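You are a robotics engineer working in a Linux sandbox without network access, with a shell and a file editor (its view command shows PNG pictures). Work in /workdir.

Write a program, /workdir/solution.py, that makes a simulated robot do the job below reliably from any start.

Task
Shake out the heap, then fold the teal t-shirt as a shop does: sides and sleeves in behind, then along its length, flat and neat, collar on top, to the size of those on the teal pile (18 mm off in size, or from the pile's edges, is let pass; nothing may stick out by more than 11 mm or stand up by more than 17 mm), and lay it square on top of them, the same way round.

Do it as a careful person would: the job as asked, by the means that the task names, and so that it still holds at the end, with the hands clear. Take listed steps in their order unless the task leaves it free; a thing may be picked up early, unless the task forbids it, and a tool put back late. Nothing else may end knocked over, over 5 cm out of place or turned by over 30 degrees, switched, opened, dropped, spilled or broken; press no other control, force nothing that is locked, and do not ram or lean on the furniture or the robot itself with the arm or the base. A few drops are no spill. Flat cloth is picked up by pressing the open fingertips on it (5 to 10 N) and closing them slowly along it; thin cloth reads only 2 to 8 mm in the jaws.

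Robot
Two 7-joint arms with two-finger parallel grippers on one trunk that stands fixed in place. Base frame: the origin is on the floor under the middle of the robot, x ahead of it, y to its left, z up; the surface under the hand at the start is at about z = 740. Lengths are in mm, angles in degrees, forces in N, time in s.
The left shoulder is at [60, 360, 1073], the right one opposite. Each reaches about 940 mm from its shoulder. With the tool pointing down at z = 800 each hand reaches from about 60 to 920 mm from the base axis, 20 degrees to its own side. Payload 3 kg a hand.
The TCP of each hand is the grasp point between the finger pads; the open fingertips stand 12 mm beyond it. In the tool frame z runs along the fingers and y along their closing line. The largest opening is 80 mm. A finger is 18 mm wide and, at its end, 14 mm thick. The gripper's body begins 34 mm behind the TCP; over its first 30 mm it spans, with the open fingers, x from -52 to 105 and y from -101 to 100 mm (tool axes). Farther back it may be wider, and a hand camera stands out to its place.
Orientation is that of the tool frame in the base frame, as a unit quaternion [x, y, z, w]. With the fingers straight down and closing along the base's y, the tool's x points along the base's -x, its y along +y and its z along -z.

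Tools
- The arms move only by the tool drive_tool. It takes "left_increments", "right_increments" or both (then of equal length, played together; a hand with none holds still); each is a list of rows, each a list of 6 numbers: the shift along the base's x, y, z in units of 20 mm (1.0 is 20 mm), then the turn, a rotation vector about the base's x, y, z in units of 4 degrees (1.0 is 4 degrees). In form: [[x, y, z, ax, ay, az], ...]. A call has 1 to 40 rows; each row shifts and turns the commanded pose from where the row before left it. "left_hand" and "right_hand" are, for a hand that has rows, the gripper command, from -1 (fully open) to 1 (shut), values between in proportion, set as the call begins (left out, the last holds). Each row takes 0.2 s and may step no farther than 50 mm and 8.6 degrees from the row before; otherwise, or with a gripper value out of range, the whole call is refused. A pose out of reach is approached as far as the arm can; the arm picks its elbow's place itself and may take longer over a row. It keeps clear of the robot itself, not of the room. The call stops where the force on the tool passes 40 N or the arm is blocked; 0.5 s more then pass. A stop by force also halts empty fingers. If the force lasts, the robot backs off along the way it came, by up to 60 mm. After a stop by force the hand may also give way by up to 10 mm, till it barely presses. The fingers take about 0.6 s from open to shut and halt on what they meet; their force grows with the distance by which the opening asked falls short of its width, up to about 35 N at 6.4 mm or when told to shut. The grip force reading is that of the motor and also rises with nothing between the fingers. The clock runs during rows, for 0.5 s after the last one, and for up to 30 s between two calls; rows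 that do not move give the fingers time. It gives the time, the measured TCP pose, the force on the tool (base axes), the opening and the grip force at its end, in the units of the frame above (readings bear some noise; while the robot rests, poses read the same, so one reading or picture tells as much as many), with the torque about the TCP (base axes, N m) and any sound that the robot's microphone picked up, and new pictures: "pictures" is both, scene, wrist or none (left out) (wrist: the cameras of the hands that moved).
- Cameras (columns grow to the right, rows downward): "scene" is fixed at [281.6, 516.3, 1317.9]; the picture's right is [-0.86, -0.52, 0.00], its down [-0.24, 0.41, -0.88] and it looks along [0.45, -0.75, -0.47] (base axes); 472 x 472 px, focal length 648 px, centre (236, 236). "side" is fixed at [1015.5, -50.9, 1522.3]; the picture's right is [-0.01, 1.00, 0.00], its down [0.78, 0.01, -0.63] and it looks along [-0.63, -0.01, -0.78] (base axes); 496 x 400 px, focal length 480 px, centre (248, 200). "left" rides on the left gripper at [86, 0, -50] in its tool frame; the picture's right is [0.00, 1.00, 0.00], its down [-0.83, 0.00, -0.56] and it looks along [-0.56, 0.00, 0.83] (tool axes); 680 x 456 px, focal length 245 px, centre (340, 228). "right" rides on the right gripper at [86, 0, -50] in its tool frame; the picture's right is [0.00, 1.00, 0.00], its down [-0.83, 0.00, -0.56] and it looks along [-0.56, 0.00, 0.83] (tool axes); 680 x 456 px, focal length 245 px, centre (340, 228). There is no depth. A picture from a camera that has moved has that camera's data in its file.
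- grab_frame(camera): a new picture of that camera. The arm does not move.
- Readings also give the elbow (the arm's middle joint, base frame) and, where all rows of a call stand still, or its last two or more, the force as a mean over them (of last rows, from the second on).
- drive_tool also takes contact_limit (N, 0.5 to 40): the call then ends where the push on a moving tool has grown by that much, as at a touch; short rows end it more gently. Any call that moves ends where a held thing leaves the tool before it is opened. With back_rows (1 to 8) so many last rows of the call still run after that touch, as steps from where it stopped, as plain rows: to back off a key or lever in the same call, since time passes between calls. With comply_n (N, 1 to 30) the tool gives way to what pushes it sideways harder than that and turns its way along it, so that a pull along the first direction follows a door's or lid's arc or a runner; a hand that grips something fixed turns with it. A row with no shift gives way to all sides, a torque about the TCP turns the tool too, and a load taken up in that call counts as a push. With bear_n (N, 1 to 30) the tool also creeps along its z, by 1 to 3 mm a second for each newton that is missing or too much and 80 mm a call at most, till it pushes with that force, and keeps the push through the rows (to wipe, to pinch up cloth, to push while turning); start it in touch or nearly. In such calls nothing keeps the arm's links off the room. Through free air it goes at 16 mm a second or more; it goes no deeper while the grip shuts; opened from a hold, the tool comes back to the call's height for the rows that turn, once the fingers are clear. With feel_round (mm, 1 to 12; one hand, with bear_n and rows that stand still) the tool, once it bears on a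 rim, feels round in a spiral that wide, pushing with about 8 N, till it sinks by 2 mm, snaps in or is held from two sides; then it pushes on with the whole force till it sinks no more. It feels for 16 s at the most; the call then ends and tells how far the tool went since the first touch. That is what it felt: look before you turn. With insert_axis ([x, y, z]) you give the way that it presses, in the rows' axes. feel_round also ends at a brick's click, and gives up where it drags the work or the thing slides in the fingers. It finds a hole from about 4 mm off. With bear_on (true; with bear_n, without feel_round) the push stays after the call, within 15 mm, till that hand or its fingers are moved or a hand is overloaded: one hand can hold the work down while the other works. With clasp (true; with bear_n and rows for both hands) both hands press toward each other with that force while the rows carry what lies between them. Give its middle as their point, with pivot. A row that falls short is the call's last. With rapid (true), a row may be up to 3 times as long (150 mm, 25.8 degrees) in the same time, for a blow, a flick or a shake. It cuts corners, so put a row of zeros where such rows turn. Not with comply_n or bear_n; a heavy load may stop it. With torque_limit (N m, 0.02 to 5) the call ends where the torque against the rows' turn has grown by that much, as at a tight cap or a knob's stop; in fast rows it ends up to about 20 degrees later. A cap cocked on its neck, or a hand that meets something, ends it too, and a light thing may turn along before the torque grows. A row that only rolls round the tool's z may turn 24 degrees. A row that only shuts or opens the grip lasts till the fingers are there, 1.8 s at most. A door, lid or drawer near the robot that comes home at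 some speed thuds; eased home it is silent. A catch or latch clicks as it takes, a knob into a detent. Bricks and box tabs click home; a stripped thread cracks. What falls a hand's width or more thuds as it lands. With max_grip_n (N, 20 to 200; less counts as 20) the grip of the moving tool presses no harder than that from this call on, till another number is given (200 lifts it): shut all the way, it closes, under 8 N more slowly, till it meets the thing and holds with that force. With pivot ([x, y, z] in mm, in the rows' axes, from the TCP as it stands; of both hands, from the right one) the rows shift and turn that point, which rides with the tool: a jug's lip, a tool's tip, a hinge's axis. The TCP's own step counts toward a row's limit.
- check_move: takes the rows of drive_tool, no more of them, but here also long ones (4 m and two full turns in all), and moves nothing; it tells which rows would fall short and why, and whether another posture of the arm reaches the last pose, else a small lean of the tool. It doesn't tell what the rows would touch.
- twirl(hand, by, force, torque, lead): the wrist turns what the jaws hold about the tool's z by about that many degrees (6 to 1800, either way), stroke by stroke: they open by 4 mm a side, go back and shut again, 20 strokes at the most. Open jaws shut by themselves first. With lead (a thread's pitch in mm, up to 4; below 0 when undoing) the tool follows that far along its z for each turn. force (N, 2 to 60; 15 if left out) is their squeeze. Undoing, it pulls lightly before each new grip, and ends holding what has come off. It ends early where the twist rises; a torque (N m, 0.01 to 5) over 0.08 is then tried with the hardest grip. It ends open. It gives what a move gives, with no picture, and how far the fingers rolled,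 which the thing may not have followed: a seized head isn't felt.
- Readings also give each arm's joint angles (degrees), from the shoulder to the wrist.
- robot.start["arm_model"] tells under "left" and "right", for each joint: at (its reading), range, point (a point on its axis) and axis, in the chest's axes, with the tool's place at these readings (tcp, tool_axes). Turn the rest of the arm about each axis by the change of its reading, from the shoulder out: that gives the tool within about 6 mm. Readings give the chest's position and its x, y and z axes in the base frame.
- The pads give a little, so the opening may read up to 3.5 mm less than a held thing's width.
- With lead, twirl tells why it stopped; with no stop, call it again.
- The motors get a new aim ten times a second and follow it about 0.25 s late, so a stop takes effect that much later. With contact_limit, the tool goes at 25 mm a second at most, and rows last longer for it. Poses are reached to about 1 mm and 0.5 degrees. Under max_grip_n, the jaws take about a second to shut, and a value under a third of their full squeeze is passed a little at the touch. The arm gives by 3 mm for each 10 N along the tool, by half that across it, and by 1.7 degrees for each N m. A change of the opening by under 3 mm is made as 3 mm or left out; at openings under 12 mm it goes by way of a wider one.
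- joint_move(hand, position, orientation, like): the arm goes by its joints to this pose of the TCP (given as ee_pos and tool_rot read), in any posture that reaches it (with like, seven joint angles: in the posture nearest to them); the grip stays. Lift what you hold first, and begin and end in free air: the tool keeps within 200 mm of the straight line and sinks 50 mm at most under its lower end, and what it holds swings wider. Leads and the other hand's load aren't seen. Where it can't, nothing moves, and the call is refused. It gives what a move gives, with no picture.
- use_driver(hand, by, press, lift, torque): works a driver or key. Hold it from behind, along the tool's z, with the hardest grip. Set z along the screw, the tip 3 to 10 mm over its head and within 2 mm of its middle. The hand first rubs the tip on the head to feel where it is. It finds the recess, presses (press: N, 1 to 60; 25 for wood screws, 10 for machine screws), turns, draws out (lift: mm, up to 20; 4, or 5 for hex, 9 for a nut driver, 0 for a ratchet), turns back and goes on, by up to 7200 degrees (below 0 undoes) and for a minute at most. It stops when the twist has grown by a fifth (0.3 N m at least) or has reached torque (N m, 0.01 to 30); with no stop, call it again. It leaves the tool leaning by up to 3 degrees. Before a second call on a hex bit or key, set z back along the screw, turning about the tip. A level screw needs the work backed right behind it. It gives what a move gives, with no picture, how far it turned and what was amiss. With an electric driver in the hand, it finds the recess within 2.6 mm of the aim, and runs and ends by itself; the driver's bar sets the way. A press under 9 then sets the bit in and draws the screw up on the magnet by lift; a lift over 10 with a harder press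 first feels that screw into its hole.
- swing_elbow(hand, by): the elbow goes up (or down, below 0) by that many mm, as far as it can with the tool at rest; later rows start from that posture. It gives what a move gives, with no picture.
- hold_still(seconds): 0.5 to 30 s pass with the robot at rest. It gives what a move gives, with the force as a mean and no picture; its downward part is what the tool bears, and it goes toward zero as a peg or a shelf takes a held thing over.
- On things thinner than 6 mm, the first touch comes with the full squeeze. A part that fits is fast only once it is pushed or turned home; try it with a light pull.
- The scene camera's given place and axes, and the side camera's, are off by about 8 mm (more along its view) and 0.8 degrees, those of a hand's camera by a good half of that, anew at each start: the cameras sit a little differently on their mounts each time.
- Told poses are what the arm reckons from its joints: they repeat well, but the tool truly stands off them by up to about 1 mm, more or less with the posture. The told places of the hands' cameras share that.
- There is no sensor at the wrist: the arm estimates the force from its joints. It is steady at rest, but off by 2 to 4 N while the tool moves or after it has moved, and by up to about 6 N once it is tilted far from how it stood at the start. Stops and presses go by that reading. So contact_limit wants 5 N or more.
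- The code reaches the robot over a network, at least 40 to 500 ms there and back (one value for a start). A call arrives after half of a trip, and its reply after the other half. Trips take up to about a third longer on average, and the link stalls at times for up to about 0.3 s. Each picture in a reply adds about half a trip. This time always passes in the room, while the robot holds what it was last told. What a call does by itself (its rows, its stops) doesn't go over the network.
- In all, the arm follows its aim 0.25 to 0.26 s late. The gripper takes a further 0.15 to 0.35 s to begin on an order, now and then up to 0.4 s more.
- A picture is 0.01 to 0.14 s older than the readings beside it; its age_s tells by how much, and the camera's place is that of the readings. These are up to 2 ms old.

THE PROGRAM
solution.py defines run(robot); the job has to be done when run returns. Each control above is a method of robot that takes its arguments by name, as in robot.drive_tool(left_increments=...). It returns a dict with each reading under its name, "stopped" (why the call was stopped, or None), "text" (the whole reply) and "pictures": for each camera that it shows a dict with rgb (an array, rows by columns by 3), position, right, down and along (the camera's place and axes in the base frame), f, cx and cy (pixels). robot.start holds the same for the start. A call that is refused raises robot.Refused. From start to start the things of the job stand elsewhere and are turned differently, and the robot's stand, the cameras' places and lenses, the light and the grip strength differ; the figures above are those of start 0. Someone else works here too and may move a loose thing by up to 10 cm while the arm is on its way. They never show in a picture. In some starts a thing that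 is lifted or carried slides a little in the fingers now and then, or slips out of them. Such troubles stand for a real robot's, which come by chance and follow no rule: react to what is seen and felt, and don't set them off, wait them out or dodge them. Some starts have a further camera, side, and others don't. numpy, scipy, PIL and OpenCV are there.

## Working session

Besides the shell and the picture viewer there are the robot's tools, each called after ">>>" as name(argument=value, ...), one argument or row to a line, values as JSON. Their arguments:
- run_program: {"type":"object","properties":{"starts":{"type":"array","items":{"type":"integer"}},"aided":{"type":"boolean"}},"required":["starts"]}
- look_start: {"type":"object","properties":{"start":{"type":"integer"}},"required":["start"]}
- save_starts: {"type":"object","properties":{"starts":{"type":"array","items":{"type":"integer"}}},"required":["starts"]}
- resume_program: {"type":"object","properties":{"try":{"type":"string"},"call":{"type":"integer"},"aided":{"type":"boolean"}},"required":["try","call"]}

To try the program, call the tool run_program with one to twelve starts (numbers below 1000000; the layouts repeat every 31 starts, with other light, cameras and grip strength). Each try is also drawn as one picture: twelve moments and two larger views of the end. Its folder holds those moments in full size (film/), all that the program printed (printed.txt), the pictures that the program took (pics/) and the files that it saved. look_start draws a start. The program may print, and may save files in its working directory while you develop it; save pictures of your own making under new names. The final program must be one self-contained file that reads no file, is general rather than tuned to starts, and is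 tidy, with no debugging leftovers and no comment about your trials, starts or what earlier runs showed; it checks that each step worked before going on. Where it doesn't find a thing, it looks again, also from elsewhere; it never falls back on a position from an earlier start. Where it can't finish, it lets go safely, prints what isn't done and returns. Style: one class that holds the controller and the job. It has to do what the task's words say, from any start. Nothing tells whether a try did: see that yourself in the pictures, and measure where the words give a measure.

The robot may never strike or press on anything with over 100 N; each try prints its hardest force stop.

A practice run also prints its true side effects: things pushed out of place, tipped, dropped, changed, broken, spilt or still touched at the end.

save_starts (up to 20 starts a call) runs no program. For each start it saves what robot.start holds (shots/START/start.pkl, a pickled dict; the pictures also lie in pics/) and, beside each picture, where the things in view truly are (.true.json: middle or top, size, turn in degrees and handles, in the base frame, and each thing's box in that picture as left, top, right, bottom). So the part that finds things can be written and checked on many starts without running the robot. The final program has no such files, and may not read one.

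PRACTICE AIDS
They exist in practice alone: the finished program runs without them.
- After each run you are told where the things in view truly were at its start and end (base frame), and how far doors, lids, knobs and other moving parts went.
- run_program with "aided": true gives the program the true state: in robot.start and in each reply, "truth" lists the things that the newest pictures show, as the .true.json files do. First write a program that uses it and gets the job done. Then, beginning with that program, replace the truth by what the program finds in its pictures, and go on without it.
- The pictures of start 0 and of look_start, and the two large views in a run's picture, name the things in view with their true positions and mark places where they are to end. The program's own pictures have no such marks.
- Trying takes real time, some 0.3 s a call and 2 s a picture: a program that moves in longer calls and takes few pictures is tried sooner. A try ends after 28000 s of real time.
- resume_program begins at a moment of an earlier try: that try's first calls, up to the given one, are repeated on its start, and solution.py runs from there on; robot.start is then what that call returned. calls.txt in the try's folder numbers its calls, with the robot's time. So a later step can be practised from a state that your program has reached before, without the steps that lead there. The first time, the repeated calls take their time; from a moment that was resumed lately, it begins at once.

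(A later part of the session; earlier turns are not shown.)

View /tmp/m.png

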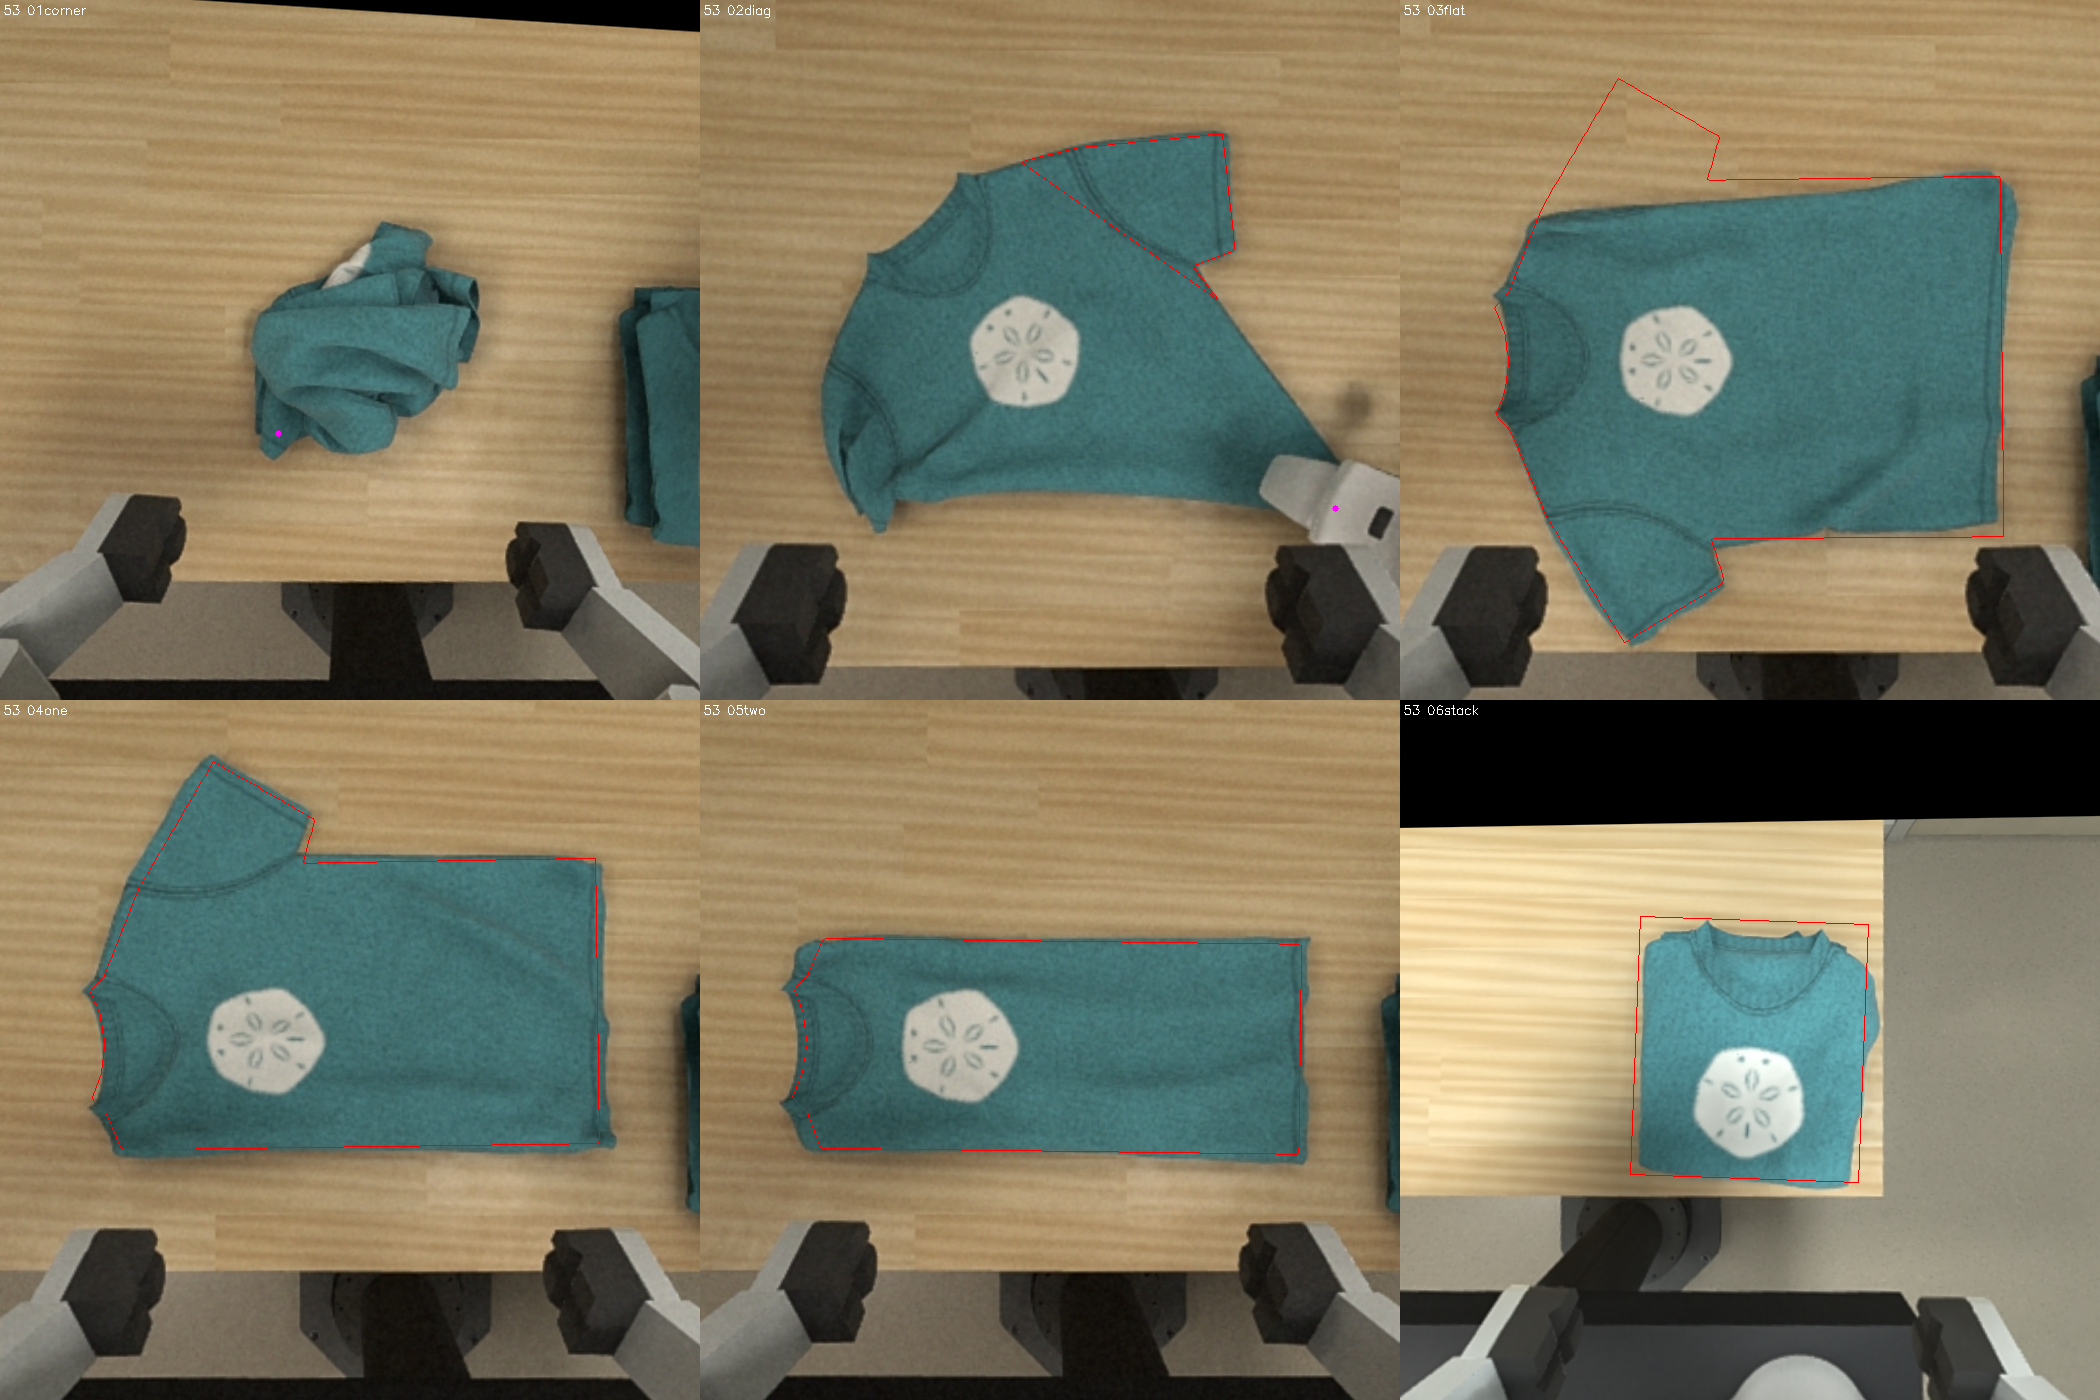

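```bash
cd /workdir; ls; ls dev; wc -l dev/main.py; sed -n 1,330p dev/main.py
```

```text
dev
log.txt
pics
runs
shots
solution.py
start0
__pycache__
arm.py
arm_014.py
arm_029.py
build.sh
chain.py
core.py
core_029.py
dry.py
exp.py
exp_014.py
exp_024.py
exp_026.py
exp_030.py
exp_031.py
exp_032.py
exp_033.py
exp_034.py
exp_036.py
exp_040.py
exp_041.py
exp_043.py
exp_047.py
exp_forced.py
exp_full.py
hmap.py
job.py
job_008.py
job_010.py
job_012.py
job_013.py
job_014.py
job_029.py
job_034.py
job_037.py
job_039.py
job_042.py
job_043.py
kin.py
lib.py
log.py
log_043.py
main.py
main_044.py
mont.py
mosaic.py
multi.py
offs.py
snaps.py
t_cal.py
t_fit.py
t_hover.py
t_part.py
t_pile.py
taillen.py
tails.py
top.py
tops.py
1038 dev/main.py
"""Shakes out a t-shirt, folds it as a shop does and lays it on the pile.

Each fold is made in the air: the hands pinch the cloth on the crease, lift it so that the rest hangs behind, and
lay it down again. All that is seen comes from the hand cameras, redrawn as seen from above.

A pose is (x, y, z, yaw, lean along x, lean along y); at yaw 0 the fingers close along the base's y.
A frame is (x, y, heading). In the shirt's pattern u runs from the collar to the hem and v across.
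"""
import itertools
from types import SimpleNamespace

import cv2
import numpy as np
from scipy.optimize import least_squares
from scipy.spatial import cKDTree
from scipy.spatial.transform import Rotation

HANDS = ("left", "right")
DOWN = Rotation.from_quat([0, 1, 0, 0])
UP = np.array([0, 0, 1, 0, 0, 0])
WRIST_OVER = [-35, 30, 25, 138, -125, 10, -65]  # a posture that can point outward close to the trunk
TABLE = 740.0
PILE_TOP = TABLE + 41
HALF = np.array([(13, 0), (9, 28), (0, 51), (13, 64), (47, 147), (119, 266), (214, 210), (202, 169),
                 (478, 170)], float)  # half of the open shirt's outline: collar, shoulder, sleeve, side, hem
LENGTH = HALF[-1, 0]
CREASE = 99  # from the shirt's middle line to where its sides are folded in
INSET = 18  # from the strip's edges to the pinches that fold it along its length
FAR_END = 122  # from the pile's middle to its collar end
PATS = ((55, 24), (55, -24), (80, 0), (28, 0), (0, -24), (0, 24), (-28, 0), (-55, 24), (-55, -24), (-103, -24),
        (-103, 24))
ASIDES = (78, 100, 55)  # ways for the left hand to lean, from the right arm's heading
TRIES = 14


# ---- geometry ----

def require(condition, trouble):
    if not condition:
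        raise RuntimeError(trouble)


def unit(v):
    return np.asarray(v, float) / max(np.linalg.norm(v), 1e-9)


def heading(v):
    return np.degrees(np.arctan2(v[1], v[0]))


def wrapped(degrees):
    return (degrees + 180) % 360 - 180


def ray(degrees):
    return np.array([np.cos(np.radians(degrees)), np.sin(np.radians(degrees))])


def across(v):
    return np.array([-v[1], v[0]])


def rotation(pose):
    lean = Rotation.from_rotvec([pose[5], -pose[4], 0], degrees=True)
    return lean * Rotation.from_euler("z", pose[3], degrees=True) * DOWN


def leaned(point, z, yaw, lean):
    """The leaned pose whose fingers stay in the upright plane that they have at that yaw."""
    tilt = Rotation.from_rotvec([lean[1], -lean[0], 0], degrees=True)
    ridge = tilt.inv().apply(np.cross(np.r_[across(ray(yaw)), 0], tilt.apply([0, 0, 1])))
    return np.r_[point, z, yaw + wrapped(heading(ridge) - yaw), lean]


def increments(track):
    """The rows of drive_tool that lead through these poses."""
    track = np.array(track)
    turns = Rotation.concatenate([rotation(p) for p in track])
    return np.c_[np.diff(track[:, :3], axis=0) / 20, (turns[1:] * turns[:-1].inv()).as_rotvec(degrees=True) / 4]


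def place(frame, points):
    """Points given in a frame, in the base's axes."""
    axis = ray(frame[2])
    return np.asarray(points, float) @ np.array([axis, across(axis)]) + frame[:2]


def local(frame, points):
    """Points given in the base's axes, in a frame."""
    axis = ray(frame[2])
    return (np.asarray(points, float) - frame[:2]) @ np.array([axis, across(axis)]).T


def encloses(outline, point):
    return cv2.pointPolygonTest(outline.astype("f4"), tuple(float(c) for c in point), False) > 0


def box(length, width):
    return np.array([(1, 1), (-1, 1), (-1, -1), (1, -1)]) * [length / 2, width / 2]


def trace(polygon, step=4.0):
    """Evenly spaced points round a polygon, with their outward normals."""
    ring = np.vstack([polygon, polygon[:1]])
    way = np.r_[0, np.cumsum(np.linalg.norm(np.diff(ring, axis=0), axis=1))]
    at = np.linspace(0, way[-1], max(int(way[-1] / step), 8), endpoint=False)
    points = np.c_[np.interp(at, way, ring[:, 0]), np.interp(at, way, ring[:, 1])]
    along = np.roll(points, -1, 0) - np.roll(points, 1, 0)
    along /= np.linalg.norm(along, axis=1, keepdims=True) + 1e-9
    turn = np.sign(cv2.contourArea(points.astype("f4"), oriented=True))
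    return points, turn * np.c_[along[:, 1], -along[:, 0]]


def pattern(folded=0):
    """The traced outline of the shirt with so many of its sides folded in, the one of negative v first."""
    narrow = np.vstack([HALF[:4], (np.interp(CREASE, HALF[3:5, 1], HALF[3:5, 0]), CREASE), (LENGTH, CREASE)])
    far, near = (narrow if folded > k else HALF for k in (1, 0))
    return trace(np.vstack([far, near[:0:-1] * [1, -1]]))


def sleeve(side):
    """The stretch of the open shirt's outline round one sleeve."""
    points, normals = pattern()
    near = np.linalg.norm(points - (120, 180 * side), axis=1) < 125
    return points[near], normals[near]


# ---- pictures ----

def project(cam, points):
    d = np.asarray(points, float) - cam["position"]
    depth = np.maximum(d @ cam["along"], 1e-3)
    return np.stack([cam["cx"] + cam["f"] * (d @ cam["right"]) / depth,
                     cam["cy"] + cam["f"] * (d @ cam["down"]) / depth], -1) - 0.5


def sight_lines(cam, pixels):
    p = np.asarray(pixels, float) + 0.5
    rays = (cam["along"] + np.outer((p[:, 0] - cam["cx"]) / cam["f"], cam["right"])
            + np.outer((p[:, 1] - cam["cy"]) / cam["f"], cam["down"]))
    return rays / np.linalg.norm(rays, axis=1, keepdims=True)


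def corrected(cam, mount):
    """A hand camera's data with its mount's offset (mm) and twist (degrees), in its own axes, put right."""
    axes = np.array([cam["right"], cam["down"], cam["along"]])
    right, down, along = Rotation.from_rotvec(mount[3:6], degrees=True).as_matrix().T @ axes
    return dict(cam, position=cam["position"] + mount[:3] @ axes, right=right, down=down, along=along)


def top_view(cam, z, centre, half=520, step=1.5):
    """A picture redrawn as seen from straight above on a level plane, with masks of what is seen and what is teal."""
    origin, steps = np.asarray(centre, float) - half, step * np.arange(int(2 * half / step))
    x, y = np.meshgrid(origin[0] + steps, origin[1] + steps)
    uv = np.clip(project(cam, np.stack([x, y, np.full_like(x, z)], -1)), -9, 9999).astype("f4")
    rgb = cv2.remap(cam["rgb"].astype("f4"), uv[..., 0], uv[..., 1], cv2.INTER_LINEAR)
    seen = (uv.min(-1) > 1) & (uv < np.array(cam["rgb"].shape[1::-1]) - 2).all(-1)
    r, g, b = cv2.split(cv2.GaussianBlur(rgb, (0, 0), 1.0))
    cold = (g + b) / 2
    teal = ((cold - r > 0.08 * (cold + r) + 2) & (g > 1.1 * r) & seen).astype("u1")
    teal = cv2.morphologyEx(teal, cv2.MORPH_OPEN, np.ones((3, 3), "u1"))
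    return SimpleNamespace(cam=cam, z=z, origin=origin, step=step, rgb=rgb, seen=seen, teal=teal)


def cells(view, points):
    return np.round((np.asarray(points) - view.origin) / view.step).astype("i4")


def outlines(view, mask, least=4000):
    """The outlines of a mask's patches of at least that area, the largest first."""
    found = cv2.findContours(mask, cv2.RETR_EXTERNAL, cv2.CHAIN_APPROX_NONE)[0]
    found = sorted((c for c in found if cv2.contourArea(c) * view.step ** 2 > least), key=cv2.contourArea)
    return [c[:, 0] * view.step + view.origin for c in found[::-1]]


def prints(view, least=300):
    """The middles of the light patches that teal cloth surrounds."""
    found, tree = cv2.findContours(view.teal, cv2.RETR_CCOMP, cv2.CHAIN_APPROX_NONE)
    middles = []
    for contour, link in zip(found, tree[0] if found else []):
        m = cv2.moments(contour)
        if link[3] >= 0 and m["m00"] * view.step ** 2 > least:
            red, _, blue = np.median(view.rgb[cv2.fillPoly(np.zeros_like(view.teal), [contour], 1) > 0], axis=0)
            if blue > 0.74 * red and red > 1.3 * np.median(view.rgb[view.teal > 0][:, 0]):
                middles.append(np.array([m["m10"], m["m01"]]) / m["m00"] * view.step + view.origin)
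    return middles


def calibrate(shots, centre):
    """The mounts of the hand cameras at which the sight lines to the same features meet."""
    sift = cv2.SIFT_create(900, contrastThreshold=0.008, enable_precise_upscale=True)
    marks = []
    for _, cam in shots:
        view = top_view(cam, TABLE + 20, centre, 450, 1.6)
        grey = np.clip(view.rgb.mean(2), 0, 255).astype("u1")
        keys, codes = sift.detectAndCompute(grey, cv2.erode(view.seen.astype("u1"), np.ones((15, 15), "u1")))
        at = np.array([k.pt for k in keys]).reshape(-1, 2) * view.step + view.origin
        marks.append(SimpleNamespace(at=at, pixels=project(cam, np.c_[at, np.full(len(at), view.z)]), codes=codes))
    pairs = []
    for (j, b), (i, a) in itertools.combinations(enumerate(marks), 2):
        if min(len(a.at), len(b.at)) > 1:
            good = np.array([(m.queryIdx, m.trainIdx) for m, n in cv2.BFMatcher().knnMatch(a.codes, b.codes, 2)
                             if m.distance < 0.8 * n.distance], int).reshape(-1, 2)
            good = good[np.linalg.norm(a.at[good[:, 0]] - b.at[good[:, 1]], axis=1) < 45]
            pairs.append((i, j, a.pixels[good[:, 0]], b.pixels[good[:, 1]]))

    def misses(mounts):
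        cams = [corrected(cam, mounts.reshape(2, -1)[HANDS.index(hand)]) for hand, cam in shots]
        gaps = [mounts / np.tile([5, 5, 5, 0.5, 0.5, 0.5], 2)]
        for i, j, first, second in pairs:
            normal = np.cross(sight_lines(cams[i], first), sight_lines(cams[j], second))
            base = cams[i]["position"] - cams[j]["position"]
            gaps.append(normal @ base / (np.linalg.norm(normal, axis=1) + 0.03))
        return np.concatenate(gaps)

    x = np.zeros(12)
    for scale in (5.0, 1.0):
        x = least_squares(misses, x, loss="cauchy", f_scale=scale, max_nfev=15).x
    return dict(zip(HANDS, x.reshape(2, -1)))


# ---- shapes ----

def settle(model, outline, frame, reaches=(25, 15, 10, 7, 7), weights=1):
    """Slides a traced model onto a seen outline; gives the frame and each model point's miss."""
    points, normals = model
    seen, seen_normals = trace(outline, 3.0)
    seen_normals = sum(np.roll(seen_normals, k, 0) for k in (-1, 0, 1)) / 3
    tree = cKDTree(np.c_[seen, 14 * seen_normals])
    frame = np.array(frame, float)
    for reach in (*reaches, None):
        p, n = place(frame, points), place(np.r_[0, 0, frame[2]], normals)
        miss, nearest = tree.query(np.c_[p, 14 * n])
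        if reach is None:
            return frame, miss
        w = weights / (1 + (miss / reach) ** 4)
        arm = p - frame[:2]
        jacobian = np.c_[n, np.radians(arm[:, 0] * n[:, 1] - arm[:, 1] * n[:, 0])]
        gap = ((seen[nearest] - p) * n).sum(1)
        frame += np.linalg.solve(jacobian.T @ (jacobian * w[:, None]) + 0.05 * np.eye(3), jacobian.T @ (w * gap))


def closest(fits):
    return max(fits, key=lambda fit: np.sum(1 / (1 + (fit[1] / 10) ** 4)))


def match(model, outline, headings=range(0, 360, 8)):
    """The frame at which most of a traced model lies on a seen outline, with each point's miss."""
    size, cell = 192, 6.0
    middle = model[0].mean(0)
    seen, seen_normals = trace(outline)
    origin = seen.mean(0) - cell * size / 2

    def field(points, normals):
        grid = np.zeros((size, size), complex)
        at = np.round(points / cell).astype(int) % size
        np.add.at(grid, (at[:, 0], at[:, 1]), normals[:, 0] + 1j * normals[:, 1])
        return np.fft.fft2(grid)

    k = np.fft.fftfreq(size)
    target = field(seen - origin, seen_normals) * np.exp(-2 * (np.pi * 1.5) ** 2 * (k[:, None] ** 2 + k ** 2))
    guesses = []
    for angle in headings:
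        turn = np.r_[0, 0, angle]
        score = np.fft.ifft2(target * field(place(turn, model[0] - middle), place(turn, model[1])).conj()).real
        best = np.unravel_index(score.argmax(), score.shape)
        guesses.append((score.max(), np.r_[origin + cell * np.array(best) - place(turn, middle), angle]))
    return closest(settle(model, outline, frame) for _, frame in sorted(guesses, key=lambda g: -g[0])[:5])


def square_up(outline, frame, size):
    """Sets each side of a rectangle on the outline; gives its frame, its size and the share of it that was seen."""
    points, normals = trace(outline, 2.0)
    frame, size = np.array(frame, float), np.array(size, float)
    for reach in (30, 18, 10, 8):
        p, n = local(frame, points), local(np.r_[0, 0, frame[2]], normals)
        sides, turns, weights, share = np.array([size / 2, -size / 2]).T, [], [], []
        for axis, (k, sign) in itertools.product((0, 1), enumerate((1, -1))):
            near = ((abs(p[:, axis] - sides[axis, k]) < reach) & (sign * n[:, axis] > 0.6)
                    & (abs(p[:, 1 - axis]) < 0.45 * size[1 - axis]))
            share.append(min(near.sum() * 2.0 / (0.9 * size[1 - axis]), 1))
            if near.sum() > 15:
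                slope, sides[axis, k] = np.polyfit(p[near, 1 - axis], p[near, axis], 1)
                turns.append(slope if axis else -slope)
                weights.append(p[near, 1 - axis].var() * near.sum())
        turn = np.average(turns, weights=weights) if turns else 0.0
        frame = np.r_[place(frame, sides.mean(1)), frame[2] + np.degrees(turn)]
        size = sides[:, 0] - sides[:, 1]
    return frame, size, float(np.mean(share))


def find_pile(view):
    """The folded shirt that shows its print, as (frame with its axis toward the collar, size); else None."""
    size, to_middle, found = (225, 200), 39, []
    model = trace(box(*size))
    for middle, outline in itertools.product(prints(view, 4000), outlines(view, view.teal)):
        if encloses(outline, middle):
            frame, _ = closest(settle(model, outline, np.r_[middle + to_middle * ray(a), a]) for a in range(0, 360, 15))
            found.append(min((square_up(outline, frame + [0, 0, a], size) for a in (0, 90, 180, 270)),
                             key=lambda f: np.linalg.norm(local(f[0], middle) + [to_middle, 0]) - 30 * f[2]))
    frame, size, share = max(found, key=lambda f: f[2], default=(None, None, 0))
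    return (np.r_[frame[:2], wrapped(frame[2])], size) if share > 0.8 else None


def find_table(views, point):
    """Points on the outline of the table top round a point on it."""
    votes = seen = 0
    for view in views:
        r, _, b = cv2.split(cv2.blur(view.rgb, (3, 3)) + 1)
        warmth = np.log(r / b) + 0.15 * np.log(r)
        cloth = cv2.dilate(view.teal, np.ones((7, 7), "u1")) > 0
        near = cv2.circle(np.zeros_like(view.teal), tuple(cells(view, point)), int(190 / view.step), 1, -1) > 0
        wood = np.percentile(warmth[near & view.seen & ~cloth], 65)
        votes = votes + (((warmth > wood - 0.2) | cloth) & view.seen)
        seen = seen + view.seen
    top = cv2.morphologyEx((votes > 0.5 * seen).astype("u1"), cv2.MORPH_OPEN, np.ones((9, 9), "u1"))
    found = outlines(views[0], top)
    require(found, "the table is not in sight")
    return trace(found[0])[0]


def find_edge(table, point, headings):
    """The table's edge that lies behind a point, as a frame whose axis points inward along one of the headings."""
    lines = []
    for angle in headings:
        depth = table @ ray(angle)
        facing = (depth < np.asarray(point) @ ray(angle)) & (np.linalg.norm(table - point, axis=1) < 600)
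        counts, bins = np.histogram(depth[facing], np.arange(-1000, 1000, 3.0))
        counts = np.convolve(counts, [1, 2, 1], "same")
        lines.append((counts.max(), np.r_[(bins[counts.argmax()] + 1.5) * ray(angle), angle]))
```

```bash
cd /workdir; sed -n 330,700p dev/main.py
```

```text
        lines.append((counts.max(), np.r_[(bins[counts.argmax()] + 1.5) * ray(angle), angle]))
    return max(lines, key=lambda line: line[0])[1]


def tips(outline):
    """(point, outward direction) of an outline's corners, the sharpest first."""
    points, _ = trace(outline, 3.0)
    found, kept = [], []
    for i in set(cv2.convexHull(points.astype("f4"), returnPoints=False)[:, 0]):
        a, b = (unit(points[(i + k) % len(points)] - points[i]) for k in (-15, 15))
        found.append((a @ b, points[i], -unit(a + b)))
    for _, tip, way in sorted(found, key=lambda t: -t[0]):
        if all(np.linalg.norm(tip - other) > 40 for other, _ in kept):
            kept.append((tip, way))
    return kept


class ShirtFolder:
    def __init__(self, robot):
        self.robot = robot
        self.read = robot.start
        chest = np.array(robot.start["chest position"])
        self.shoulder = {h: chest + robot.start["arm_model"][h]["point"][0] for h in HANDS}
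        self.aim = {h: self.measured(h, 0.0) for h in HANDS}
        self.mount = {h: np.zeros(6) for h in HANDS}
        self.pile = self.pile_size = self.edge = self.table_end = None
        self.depth = self.hem_side = self.lane = self.work = self.strip = None
        self.middle = self.outline = self.model = self.frame = self.next_corner = None
        self.face_up = self.laid = False
        self.missed, self.drawn = np.zeros(2), np.zeros(2)
        self.regrips = self.room = self.aside = 0

    # ---- the arms ----

    def measured(self, hand, near_yaw):
        turn = Rotation.from_quat(self.read[hand + "_tool_rot"])
        z = turn.apply([0, 0, 1])
        pose = np.r_[self.read[hand + "_ee_pos"], 0, unit(z[:2]) * np.degrees(np.arccos(np.clip(-z[2], -1, 1)))]
        yaw = (rotation(pose).inv() * turn).as_rotvec(degrees=True)[2]
        pose[3] = near_yaw + wrapped(-yaw - near_yaw)
        return pose

    def moved(self, hand, dz):
        return self.aim[hand] + dz * UP

    def stretch(self, hand, pose):
        """How far the wrist is from the shoulder; the arm spans from 235 to 713."""
        lean = np.radians(np.linalg.norm(pose[4:]))
        z = np.r_[np.sin(lean) * unit(pose[4:]), -np.cos(lean)]
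        to = pose[:3] - 207 * z - self.shoulder[hand]
        return np.hypot(to @ z, np.linalg.norm(to - (to @ z) * z) - 88)

    def distance(self, hand, point):
        return np.linalg.norm(point[:2] - self.shoulder[hand][:2])

    def outward(self, hand, point):
        return unit(np.asarray(point[:2]) - self.shoulder[hand][:2])

    def eased(self, hand, pose):
        """The pose, leaned as far as the table lets it and at last drawn in, until the arm reaches it."""
        pose = np.array(pose, float)
        pose[2] = max(pose[2], TABLE + 10)
        out = self.outward(hand, pose)
        side = 1 if hand == "right" else -1
        pose[3] = heading(out) + side * np.clip(side * (pose[3] - heading(out)), -108, 198)
        while self.stretch(hand, pose) < 235 and pose[4:] @ out > -30:
            pose[4:] -= 0.5 * out
        while self.stretch(hand, pose) > 713:
            if pose[4:] @ out < min(60, 14 + (pose[2] - TABLE) / 2):
                pose[4:] += 0.25 * out
            else:
                pose[:2] -= 2 * out
        return pose

    def drive(self, rows, grip=None, **options):
        """One call of drive_tool; grip gives openings in mm."""
        arguments = {h + "_increments": r for h, r in rows.items()}
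        arguments.update({h + "_hand": float(np.clip(1 - w / 40, -1, 1)) for h, w in (grip or {}).items()})
        self.read = self.robot.drive_tool(**arguments, **options)
        return self.read

    def leg(self, hand, start, end, count):
        """So many poses that the arm reaches, from one pose straight to another."""
        poses = [self.eased(hand, start + (end - start) * i / count) for i in range(count + 1)]
        return [p + (start - poses[0]) * (1 - i / count) for i, p in enumerate(poses)]

    def tracks(self, paths, speed, rapid):
        """Cuts the hands' paths into equally many rows, each within a row's limits; speed is in mm a row."""
        track = {h: [self.aim[h]] for h in paths}
        for k, step in enumerate(np.broadcast_to(speed, len(next(iter(paths.values()))))):
            ends = {h: (track[h][-1], self.eased(h, path[k])) for h, path in paths.items()}
            count = max(1, *(int(np.ceil(np.linalg.norm((b - a)[:3]) / step - 1e-6)) for a, b in ends.values()))
            while True:
                legs = {h: self.leg(h, *ends[h], count) for h in paths}
                rows = np.vstack([increments(poses) for poses in legs.values()])
                excess = max(np.linalg.norm(rows[:, 3:], axis=1).max() * 4 / 8.4,
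                             np.linalg.norm(rows[:, :3], axis=1).max() * 20 / 49.8) / (3 if rapid else 1)
                if excess <= 1:
                    break
                count = max(count + 1, int(count * min(excess, 2)))
            for h in paths:
                track[h] += legs[h][1:]
        return track

    def glide(self, paths, speed=48.0, grip=None, rest=0, rapid=False, pictures="none"):
        """Moves one hand or both, in step, through poses; tells whether they got to the last."""
        track = self.tracks({h: np.atleast_2d(np.array(p, float)) for h, p in paths.items()}, speed, rapid)
        track = {h: t + t[-1:] * rest for h, t in track.items()}
        total = len(next(iter(track.values()))) - 1
        for first in range(0, total, 40):
            part = {h: t[first:first + 41] for h, t in track.items()}
            reply = self.drive({h: increments(t).tolist() for h, t in part.items()}, grip,
                               rapid=rapid, pictures=pictures if first + 40 >= total else "none")
            cut = bool(reply["stopped"]) or "out of reach" in reply["text"]
            for h, poses in part.items():
                gaps = np.linalg.norm(np.array(poses)[:, :3] - reply[h + "_ee_pos"], axis=1)
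                now = self.measured(h, poses[gaps.argmin() if cut else -1][3])
                self.aim[h] = now if cut or gaps[-1] > 25 else poses[-1]
            if cut:
                break
        return all(np.linalg.norm(self.aim[h] - t[-1]) < 12 for h, t in track.items())

    def swing(self, hand, pose, like=None):
        """Takes an empty hand to a pose by its joints, with the elbow outward unless a posture is given."""
        side = 1 if hand == "right" else -1
        self.read = self.robot.joint_move(hand=hand, position=pose[:3].tolist(),
                                          orientation=rotation(pose).as_quat().tolist(),
                                          like=like or [-40, 5, 40, 130, 0, 50, float(-side * pose[3])])
        self.aim[hand] = self.measured(hand, pose[3])

    def travel(self, poses, grip=None, pictures="none"):
        """Takes empty hands through free air, by their joints if the straight way is barred."""
        if not self.glide(poses, 100, grip, rest=1, rapid=True, pictures=pictures):
            for h in sorted(poses, key=lambda h: -abs(poses[h][1])):
                self.swing(h, self.eased(h, poses[h]))
            require(self.glide(poses, 100, grip, rest=1, rapid=True, pictures=pictures), "a hand found no way")

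    def reaches(self, paths, speed=48.0):
        """Whether the arms can glide through these poses, as far as the robot itself is in the way."""
        rows = {h + "_increments": increments(t[:41]).tolist() for h, t in self.tracks(paths, speed, False).items()}
        return "fall short" not in self.robot.check_move(**rows)["text"]

    @staticmethod
    def park(hand):
        side = 1 if hand == "left" else -1
        return np.array([500, side * 400, TABLE + 280, -side * 130, 0, 0], float)

    def withdraw(self, hands):
        """Takes empty hands away from each other, then out to their sides."""
        for h in hands:
            apart = (self.aim[h] - self.aim[HANDS[h == "left"]])[:2]
            if np.linalg.norm(apart) < 280:
                self.glide({h: self.aim[h] + np.r_[70 * unit(apart), 40, 0, 0, 0]}, 30)
        for h in sorted(hands, reverse=True):
            self.swing(h, self.park(h))

    # ---- hands on cloth ----

    def touching(self, hand, point, yaw):
        """The pose in which both fingertips touch the table at a point, leaned as far as the reach asks."""
        way = ray(yaw + 180)  # toward the camera, which a lean the other way brings near the table
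        for lean in sorted(range(-15, 33), key=abs):
            cos, sin = ray(lean)
            pose = np.r_[np.asarray(point) - 12 * sin * way, TABLE + 12 * cos + 6 * abs(sin), yaw, lean * way]
            if abs(lean) < 7 + 30 * abs(way @ self.outward(hand, point)) and 236 < self.stretch(hand, pose) < 711:
                return pose
        return None

    def grip_pose(self, hand, point, closing, slack):
        """A touching pose that closes along a heading, give or take a slack; None if out of reach."""
        azimuth = heading(self.outward(hand, point))
        side = 1 if hand == "right" else -1
        for off in sorted(np.arange(-slack, slack + 1, 5), key=abs):
            twist = (side * (closing + off - 90 - azimuth) - 22) % 180 + 22
            pose = self.touching(hand, point, azimuth + side * twist)
            if pose is not None:
                return pose
        return None

    def holding(self, *hands):
        return all(0.9 < self.read[h + "_width"] < 25 for h in hands)

    def pinch(self, poses, opening, thick=3.0, force=7):
        """Presses the open fingertips on the cloth and closes them."""
        require(all(p is not None for p in poses.values()), "the cloth lies out of reach")
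        grip = {h: opening for h in poses}
        if any(self.aim[h][2] < p[2] + 110 for h, p in poses.items()):
            self.glide({h: self.moved(h, max(p[2] + 110 - self.aim[h][2], 0)) for h, p in poses.items()}, grip=grip)
        if not self.glide({h: [p + 90 * UP, p + (thick + 25) * UP] for h, p in poses.items()}, (90, 35), grip, 1, True):
            self.travel({h: p + 90 * UP for h, p in poses.items()}, grip)
        require(self.glide({h: p + thick * UP for h, p in poses.items()}, 13), "a hand did not get to the cloth")
        still, shut = {h: [[0] * 6] for h in poses}, {h: 0 for h in poses}
        if self.drive(still, shut, bear_n=force)["stopped"]:
            for _ in range(3):
                if not self.drive(still, shut)["stopped"]:
                    break
            force = 0
        for h in poses:
            self.aim[h] = self.measured(h, self.aim[h][3]) - 0.3 * force * UP  # the arm gives under the push
        require(self.holding(*poses), "a pinch came up empty")

    def carry(self, paths, *pace, **options):
        """Moves hands that hold the cloth."""
        arrived = self.glide(paths, *pace, **options)
        require(self.holding(*paths), "the cloth slipped out of a hand")
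        require(arrived, "an arm was stopped on its way")

    def shake(self, hands, times):
        self.carry({h: [self.moved(h, -115), self.aim[h]] * times for h in hands}, 130, rapid=True)

    def abreast(self, hand, middle, half, z, yaw):
        """A hand's pose when both stand half to either side of a middle, slewed until the left one reaches."""
        for slew in range(45):
            offset = place(np.r_[0, 0, slew], half)
            if self.distance("left", middle + offset) < 885:
                break
        return np.r_[middle + (offset if hand == "left" else -offset), TABLE + z, yaw, 0, 0]

    def lay(self, ends, way, height, tension, shakes=0, lead=0):
        """Lifts what the hands hold, and lays it down in a direction until they stand at their ends (x, y, yaw)."""
        middle, half = (ends["left"] + ends["right"])[:2] / 2, (ends["left"] - ends["right"])[:2] / 2

        def pose(h, back, z, pull=tension):
            return self.abreast(h, middle - back * way, half + unit(half) * pull / 2, z, ends[h][2])

        sweep = height - 8 + lead
        self.carry({h: [self.moved(h, 25), pose(h, sweep, height + 30 * bool(shakes))] for h in HANDS},
                   (25, 48), rest=0 if shakes else 3)
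        if shakes:
            self.shake(HANDS, shakes)
        self.carry({h: [pose(h, sweep * 0.4 + 8, height * 0.4 + 13), pose(h, 22, 30), pose(h, 14, 22, 0)]
                    for h in HANDS}, (42, 30, 14))

    def let_go(self, hands, opening, rise=90):
        self.drive({h: [[0] * 6] for h in hands}, {h: opening for h in hands})
        self.glide({h: self.moved(h, rise) for h in hands}, 45)

    def lay_out(self, hand):
        """Lets the shirt hang from one hand, and lays it along the table."""
        first, end = place(self.lane, [(0, 0), (480, 0)] if hand == "left" else [(140, 0), (-30, 0)])
        turn = np.r_[self.aim[hand][3], 0, 0]
        path = ((self.aim[hand][:2], 450), (first, 450), (end, 30))
        if not self.glide({hand: [np.r_[point, TABLE + z, turn] for point, z in path]}):
            self.glide({hand: np.r_[self.aim[hand][:2], TABLE + 70, turn]})
        self.middle = (first + end) / 2
        self.let_go([hand], 70, 120)
        self.withdraw([hand])

    def put_down(self):
        """Lays what is still held on the table, and takes both hands away."""
        laden = [h for h in HANDS if self.holding(h) and self.aim[h][2] > TABLE + 45][:1]
        others = [h for h in HANDS if h not in laden]
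        self.let_go(others, 70, 100)
        self.withdraw(others)
        for hand in laden:
            self.lay_out(hand)

    # ---- looking ----

    def camera(self, hand):
        return corrected(self.read["pictures"][hand], self.mount[hand])

    def overhead(self, hand, point, height):
        """The pose that puts a hand's camera above a point, looking down."""
        azimuth = heading(self.outward(hand, point))
        side = 1 if hand == "right" else -1
        yaw = side * np.clip(180, side * azimuth + 150, side * azimuth + 200)
        way = ray(yaw + 180)
        return np.r_[np.asarray(point) - 75 * way, TABLE + height - 88, yaw, 34 * way]

    def look(self, hand, point, height, z=4):
        """A top view round a point, drawn for what lies z above the table."""
        poses = {hand: self.overhead(hand, point, height)}
        other = HANDS[hand == "left"]
        if not self.holding(other):
            poses[other] = self.park(other)
        self.travel(poses, {h: 80 for h in poses}, "wrist")
        return top_view(self.camera(hand), TABLE + z, point)

    def see_pile(self, z=30):
        """Finds the top shirt of the pile from above, looking from several places if need be."""
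        first = self.park("right")[:2] + (120, 140) if self.pile is None else self.pile[:2]
        for shift in ((0, 0), (-60, 120), (-60, -140), (90, 0)):
            found = find_pile(self.look("right", first + shift, 470, z))
            if found:
                self.pile, self.pile_size = found
                return True
        return False

    def shirt_outline(self, view):
        """The outline of the teal cloth that is not the pile, or None."""
        corners, eye = place(self.pile, box(*(self.pile_size + 36))), view.cam["position"]
        shadow = [eye[:2] + (corners - eye[:2]) * (eye[2] - view.z) / (eye[2] - z) for z in (TABLE, PILE_TOP)]
        hull = cv2.convexHull(np.vstack(shadow).astype("f4"))[:, 0]
        found = outlines(view, cv2.fillPoly(view.teal.copy(), [cells(view, hull)], 0), 9000)
        return found[0] if found else None

    def survey(self):
        """Calibrates the hand cameras, and finds the pile, the heap and the table's edge."""
        shots = []
        for left, right in (([560, 250, 1200, 0, -12, 0], [540, -250, 1200, 0, -12, 0]),
                            ([600, 200, 1180, -90, 0, 15], [600, -200, 1180, 90, 0, -15]),
                            ([640, 130, 1000, -180, 20, -15], [600, -220, 1000, 175, 20, 0]),
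                            ([600, 200, 1200, -180, 30, 0], [560, -220, 1200, 175, 30, 0])):
            self.travel({"left": np.array(left), "right": np.array(right)}, pictures="wrist")
            shots += [(h, self.read["pictures"][h]) for h in HANDS]
        self.mount = calibrate(shots, (650, -50))
        cams = [corrected(cam, self.mount[h]) for h, cam in shots]
        require(self.see_pile(), "the pile is not in sight")
        heaps = (self.shirt_outline(top_view(cam, TABLE + 10, (650, 0))) for cam in cams[::-2] + cams[-2::-2])
        self.middle = next((heap.mean(0) for heap in heaps if heap is not None), self.pile[:2])
        table = find_table([top_view(cam, TABLE, (600, 50), 600, 4) for cam in cams[:4] + cams[6:]], self.middle)
        self.edge = find_edge(table, self.middle, np.arange(-80, 80, 0.5))
        self.table_end = find_edge(table, self.pile[:2], [self.edge[2] + 90])

    def see_shirt(self, model, point, height, headings=range(0, 360, 8), within=10):
        """Fits a traced model to the shirt; gives the share that fits, of what is on the table."""
        view = self.look("left", point, height)
        self.outline = self.shirt_outline(view)
        require(self.outline is not None, "the shirt is not where it was laid")
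        self.frame, miss = match(model, self.outline, headings)
        on_table = local(self.edge, place(self.frame, model[0]))[:, 0] > 0
        self.model, self.middle = [part[on_table] for part in model], self.outline.mean(0)
        self.face_up = any(encloses(self.outline, middle) for middle in prints(view))
        return np.sum(miss[on_table] < within) / max(on_table.sum(), 1)

    def spot(self, point):
        """Where a point of the pattern lies, going by the part of the outline round it; also the heading there."""
        weights = np.exp(-(np.linalg.norm(self.model[0] - point, axis=1) / 130) ** 2) + 0.004
        frame, _ = settle(self.model, self.outline, self.frame, (30, 20, 12, 8, 8), weights)
        return place(frame, point), frame[2]

    def side_line(self, v):
        """The frame of the straight line through a folded side."""
        p = local(self.frame, trace(self.outline, 3.0)[0])
        p = p[(abs(p[:, 1] - v) < 45) & (p[:, 0] > 60) & (p[:, 0] < 450)]
        require(len(p) > 50, "a folded side is not in sight")
        slope, offset = np.polyfit(p[:, 0], p[:, 1], 1)
        return np.r_[place(self.frame, (0, offset)), self.frame[2] + np.degrees(np.arctan(slope))]

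    def at(self, depth, side):
        """A place given by its depth from the table's edge and its way along that edge, to the left."""
        return place(self.edge, (depth, side))

    def plan(self):
        """Sets out where the shirt is drawn out (lane), spread (work) and folded (strip): left of the pile."""
        near = -local(self.edge, self.shoulder["left"][:2])[0]
        pile_side = local(self.edge, place(self.pile, box(*self.pile_size)))[:, 1].max()
        self.hem_side = max(pile_side + 55, -130)
        self.depth = np.clip(200, 540 - near, 645 - near)
        first = self.at(max(self.depth - 50, 150), max(self.hem_side + 110, 30))
        end = first + 581 * ray(self.edge[2] + 90)
        end -= max(self.distance("left", end) - 830, 0) * self.outward("left", end)
        self.lane = np.r_[end - 581 * unit(end - first), heading(end - first)]
        depth = max(np.clip(285, 500 - near, 615 - near), 140)
        collar, hem = self.at(depth, self.hem_side + LENGTH), self.at(max(depth, 200), self.hem_side)
        self.work = np.r_[collar, heading(hem - collar)]
        self.strip = np.r_[self.at(max(14, 350 - near) + CREASE, max(pile_side + 38, -130) + LENGTH), self.edge[2] - 90]

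    # ---- shaking out ----

    def take_corner(self):
        """Pinches the shirt with the left hand by a sleeve, by the corner chosen before or by the sharpest one."""
        for point, height in ((self.middle, 400), (place(self.work, (240, 0)), 560), (self.pile[:2] + (0, 150), 560)):
            outline = self.shirt_outline(self.look("left", point, height, z=8))
            if outline is not None:
                break
        self.laid = outline is None
        require(not self.laid, "the shirt is not in sight on the table")
        self.middle = outline.mean(0)
        corners = tips(outline)
```

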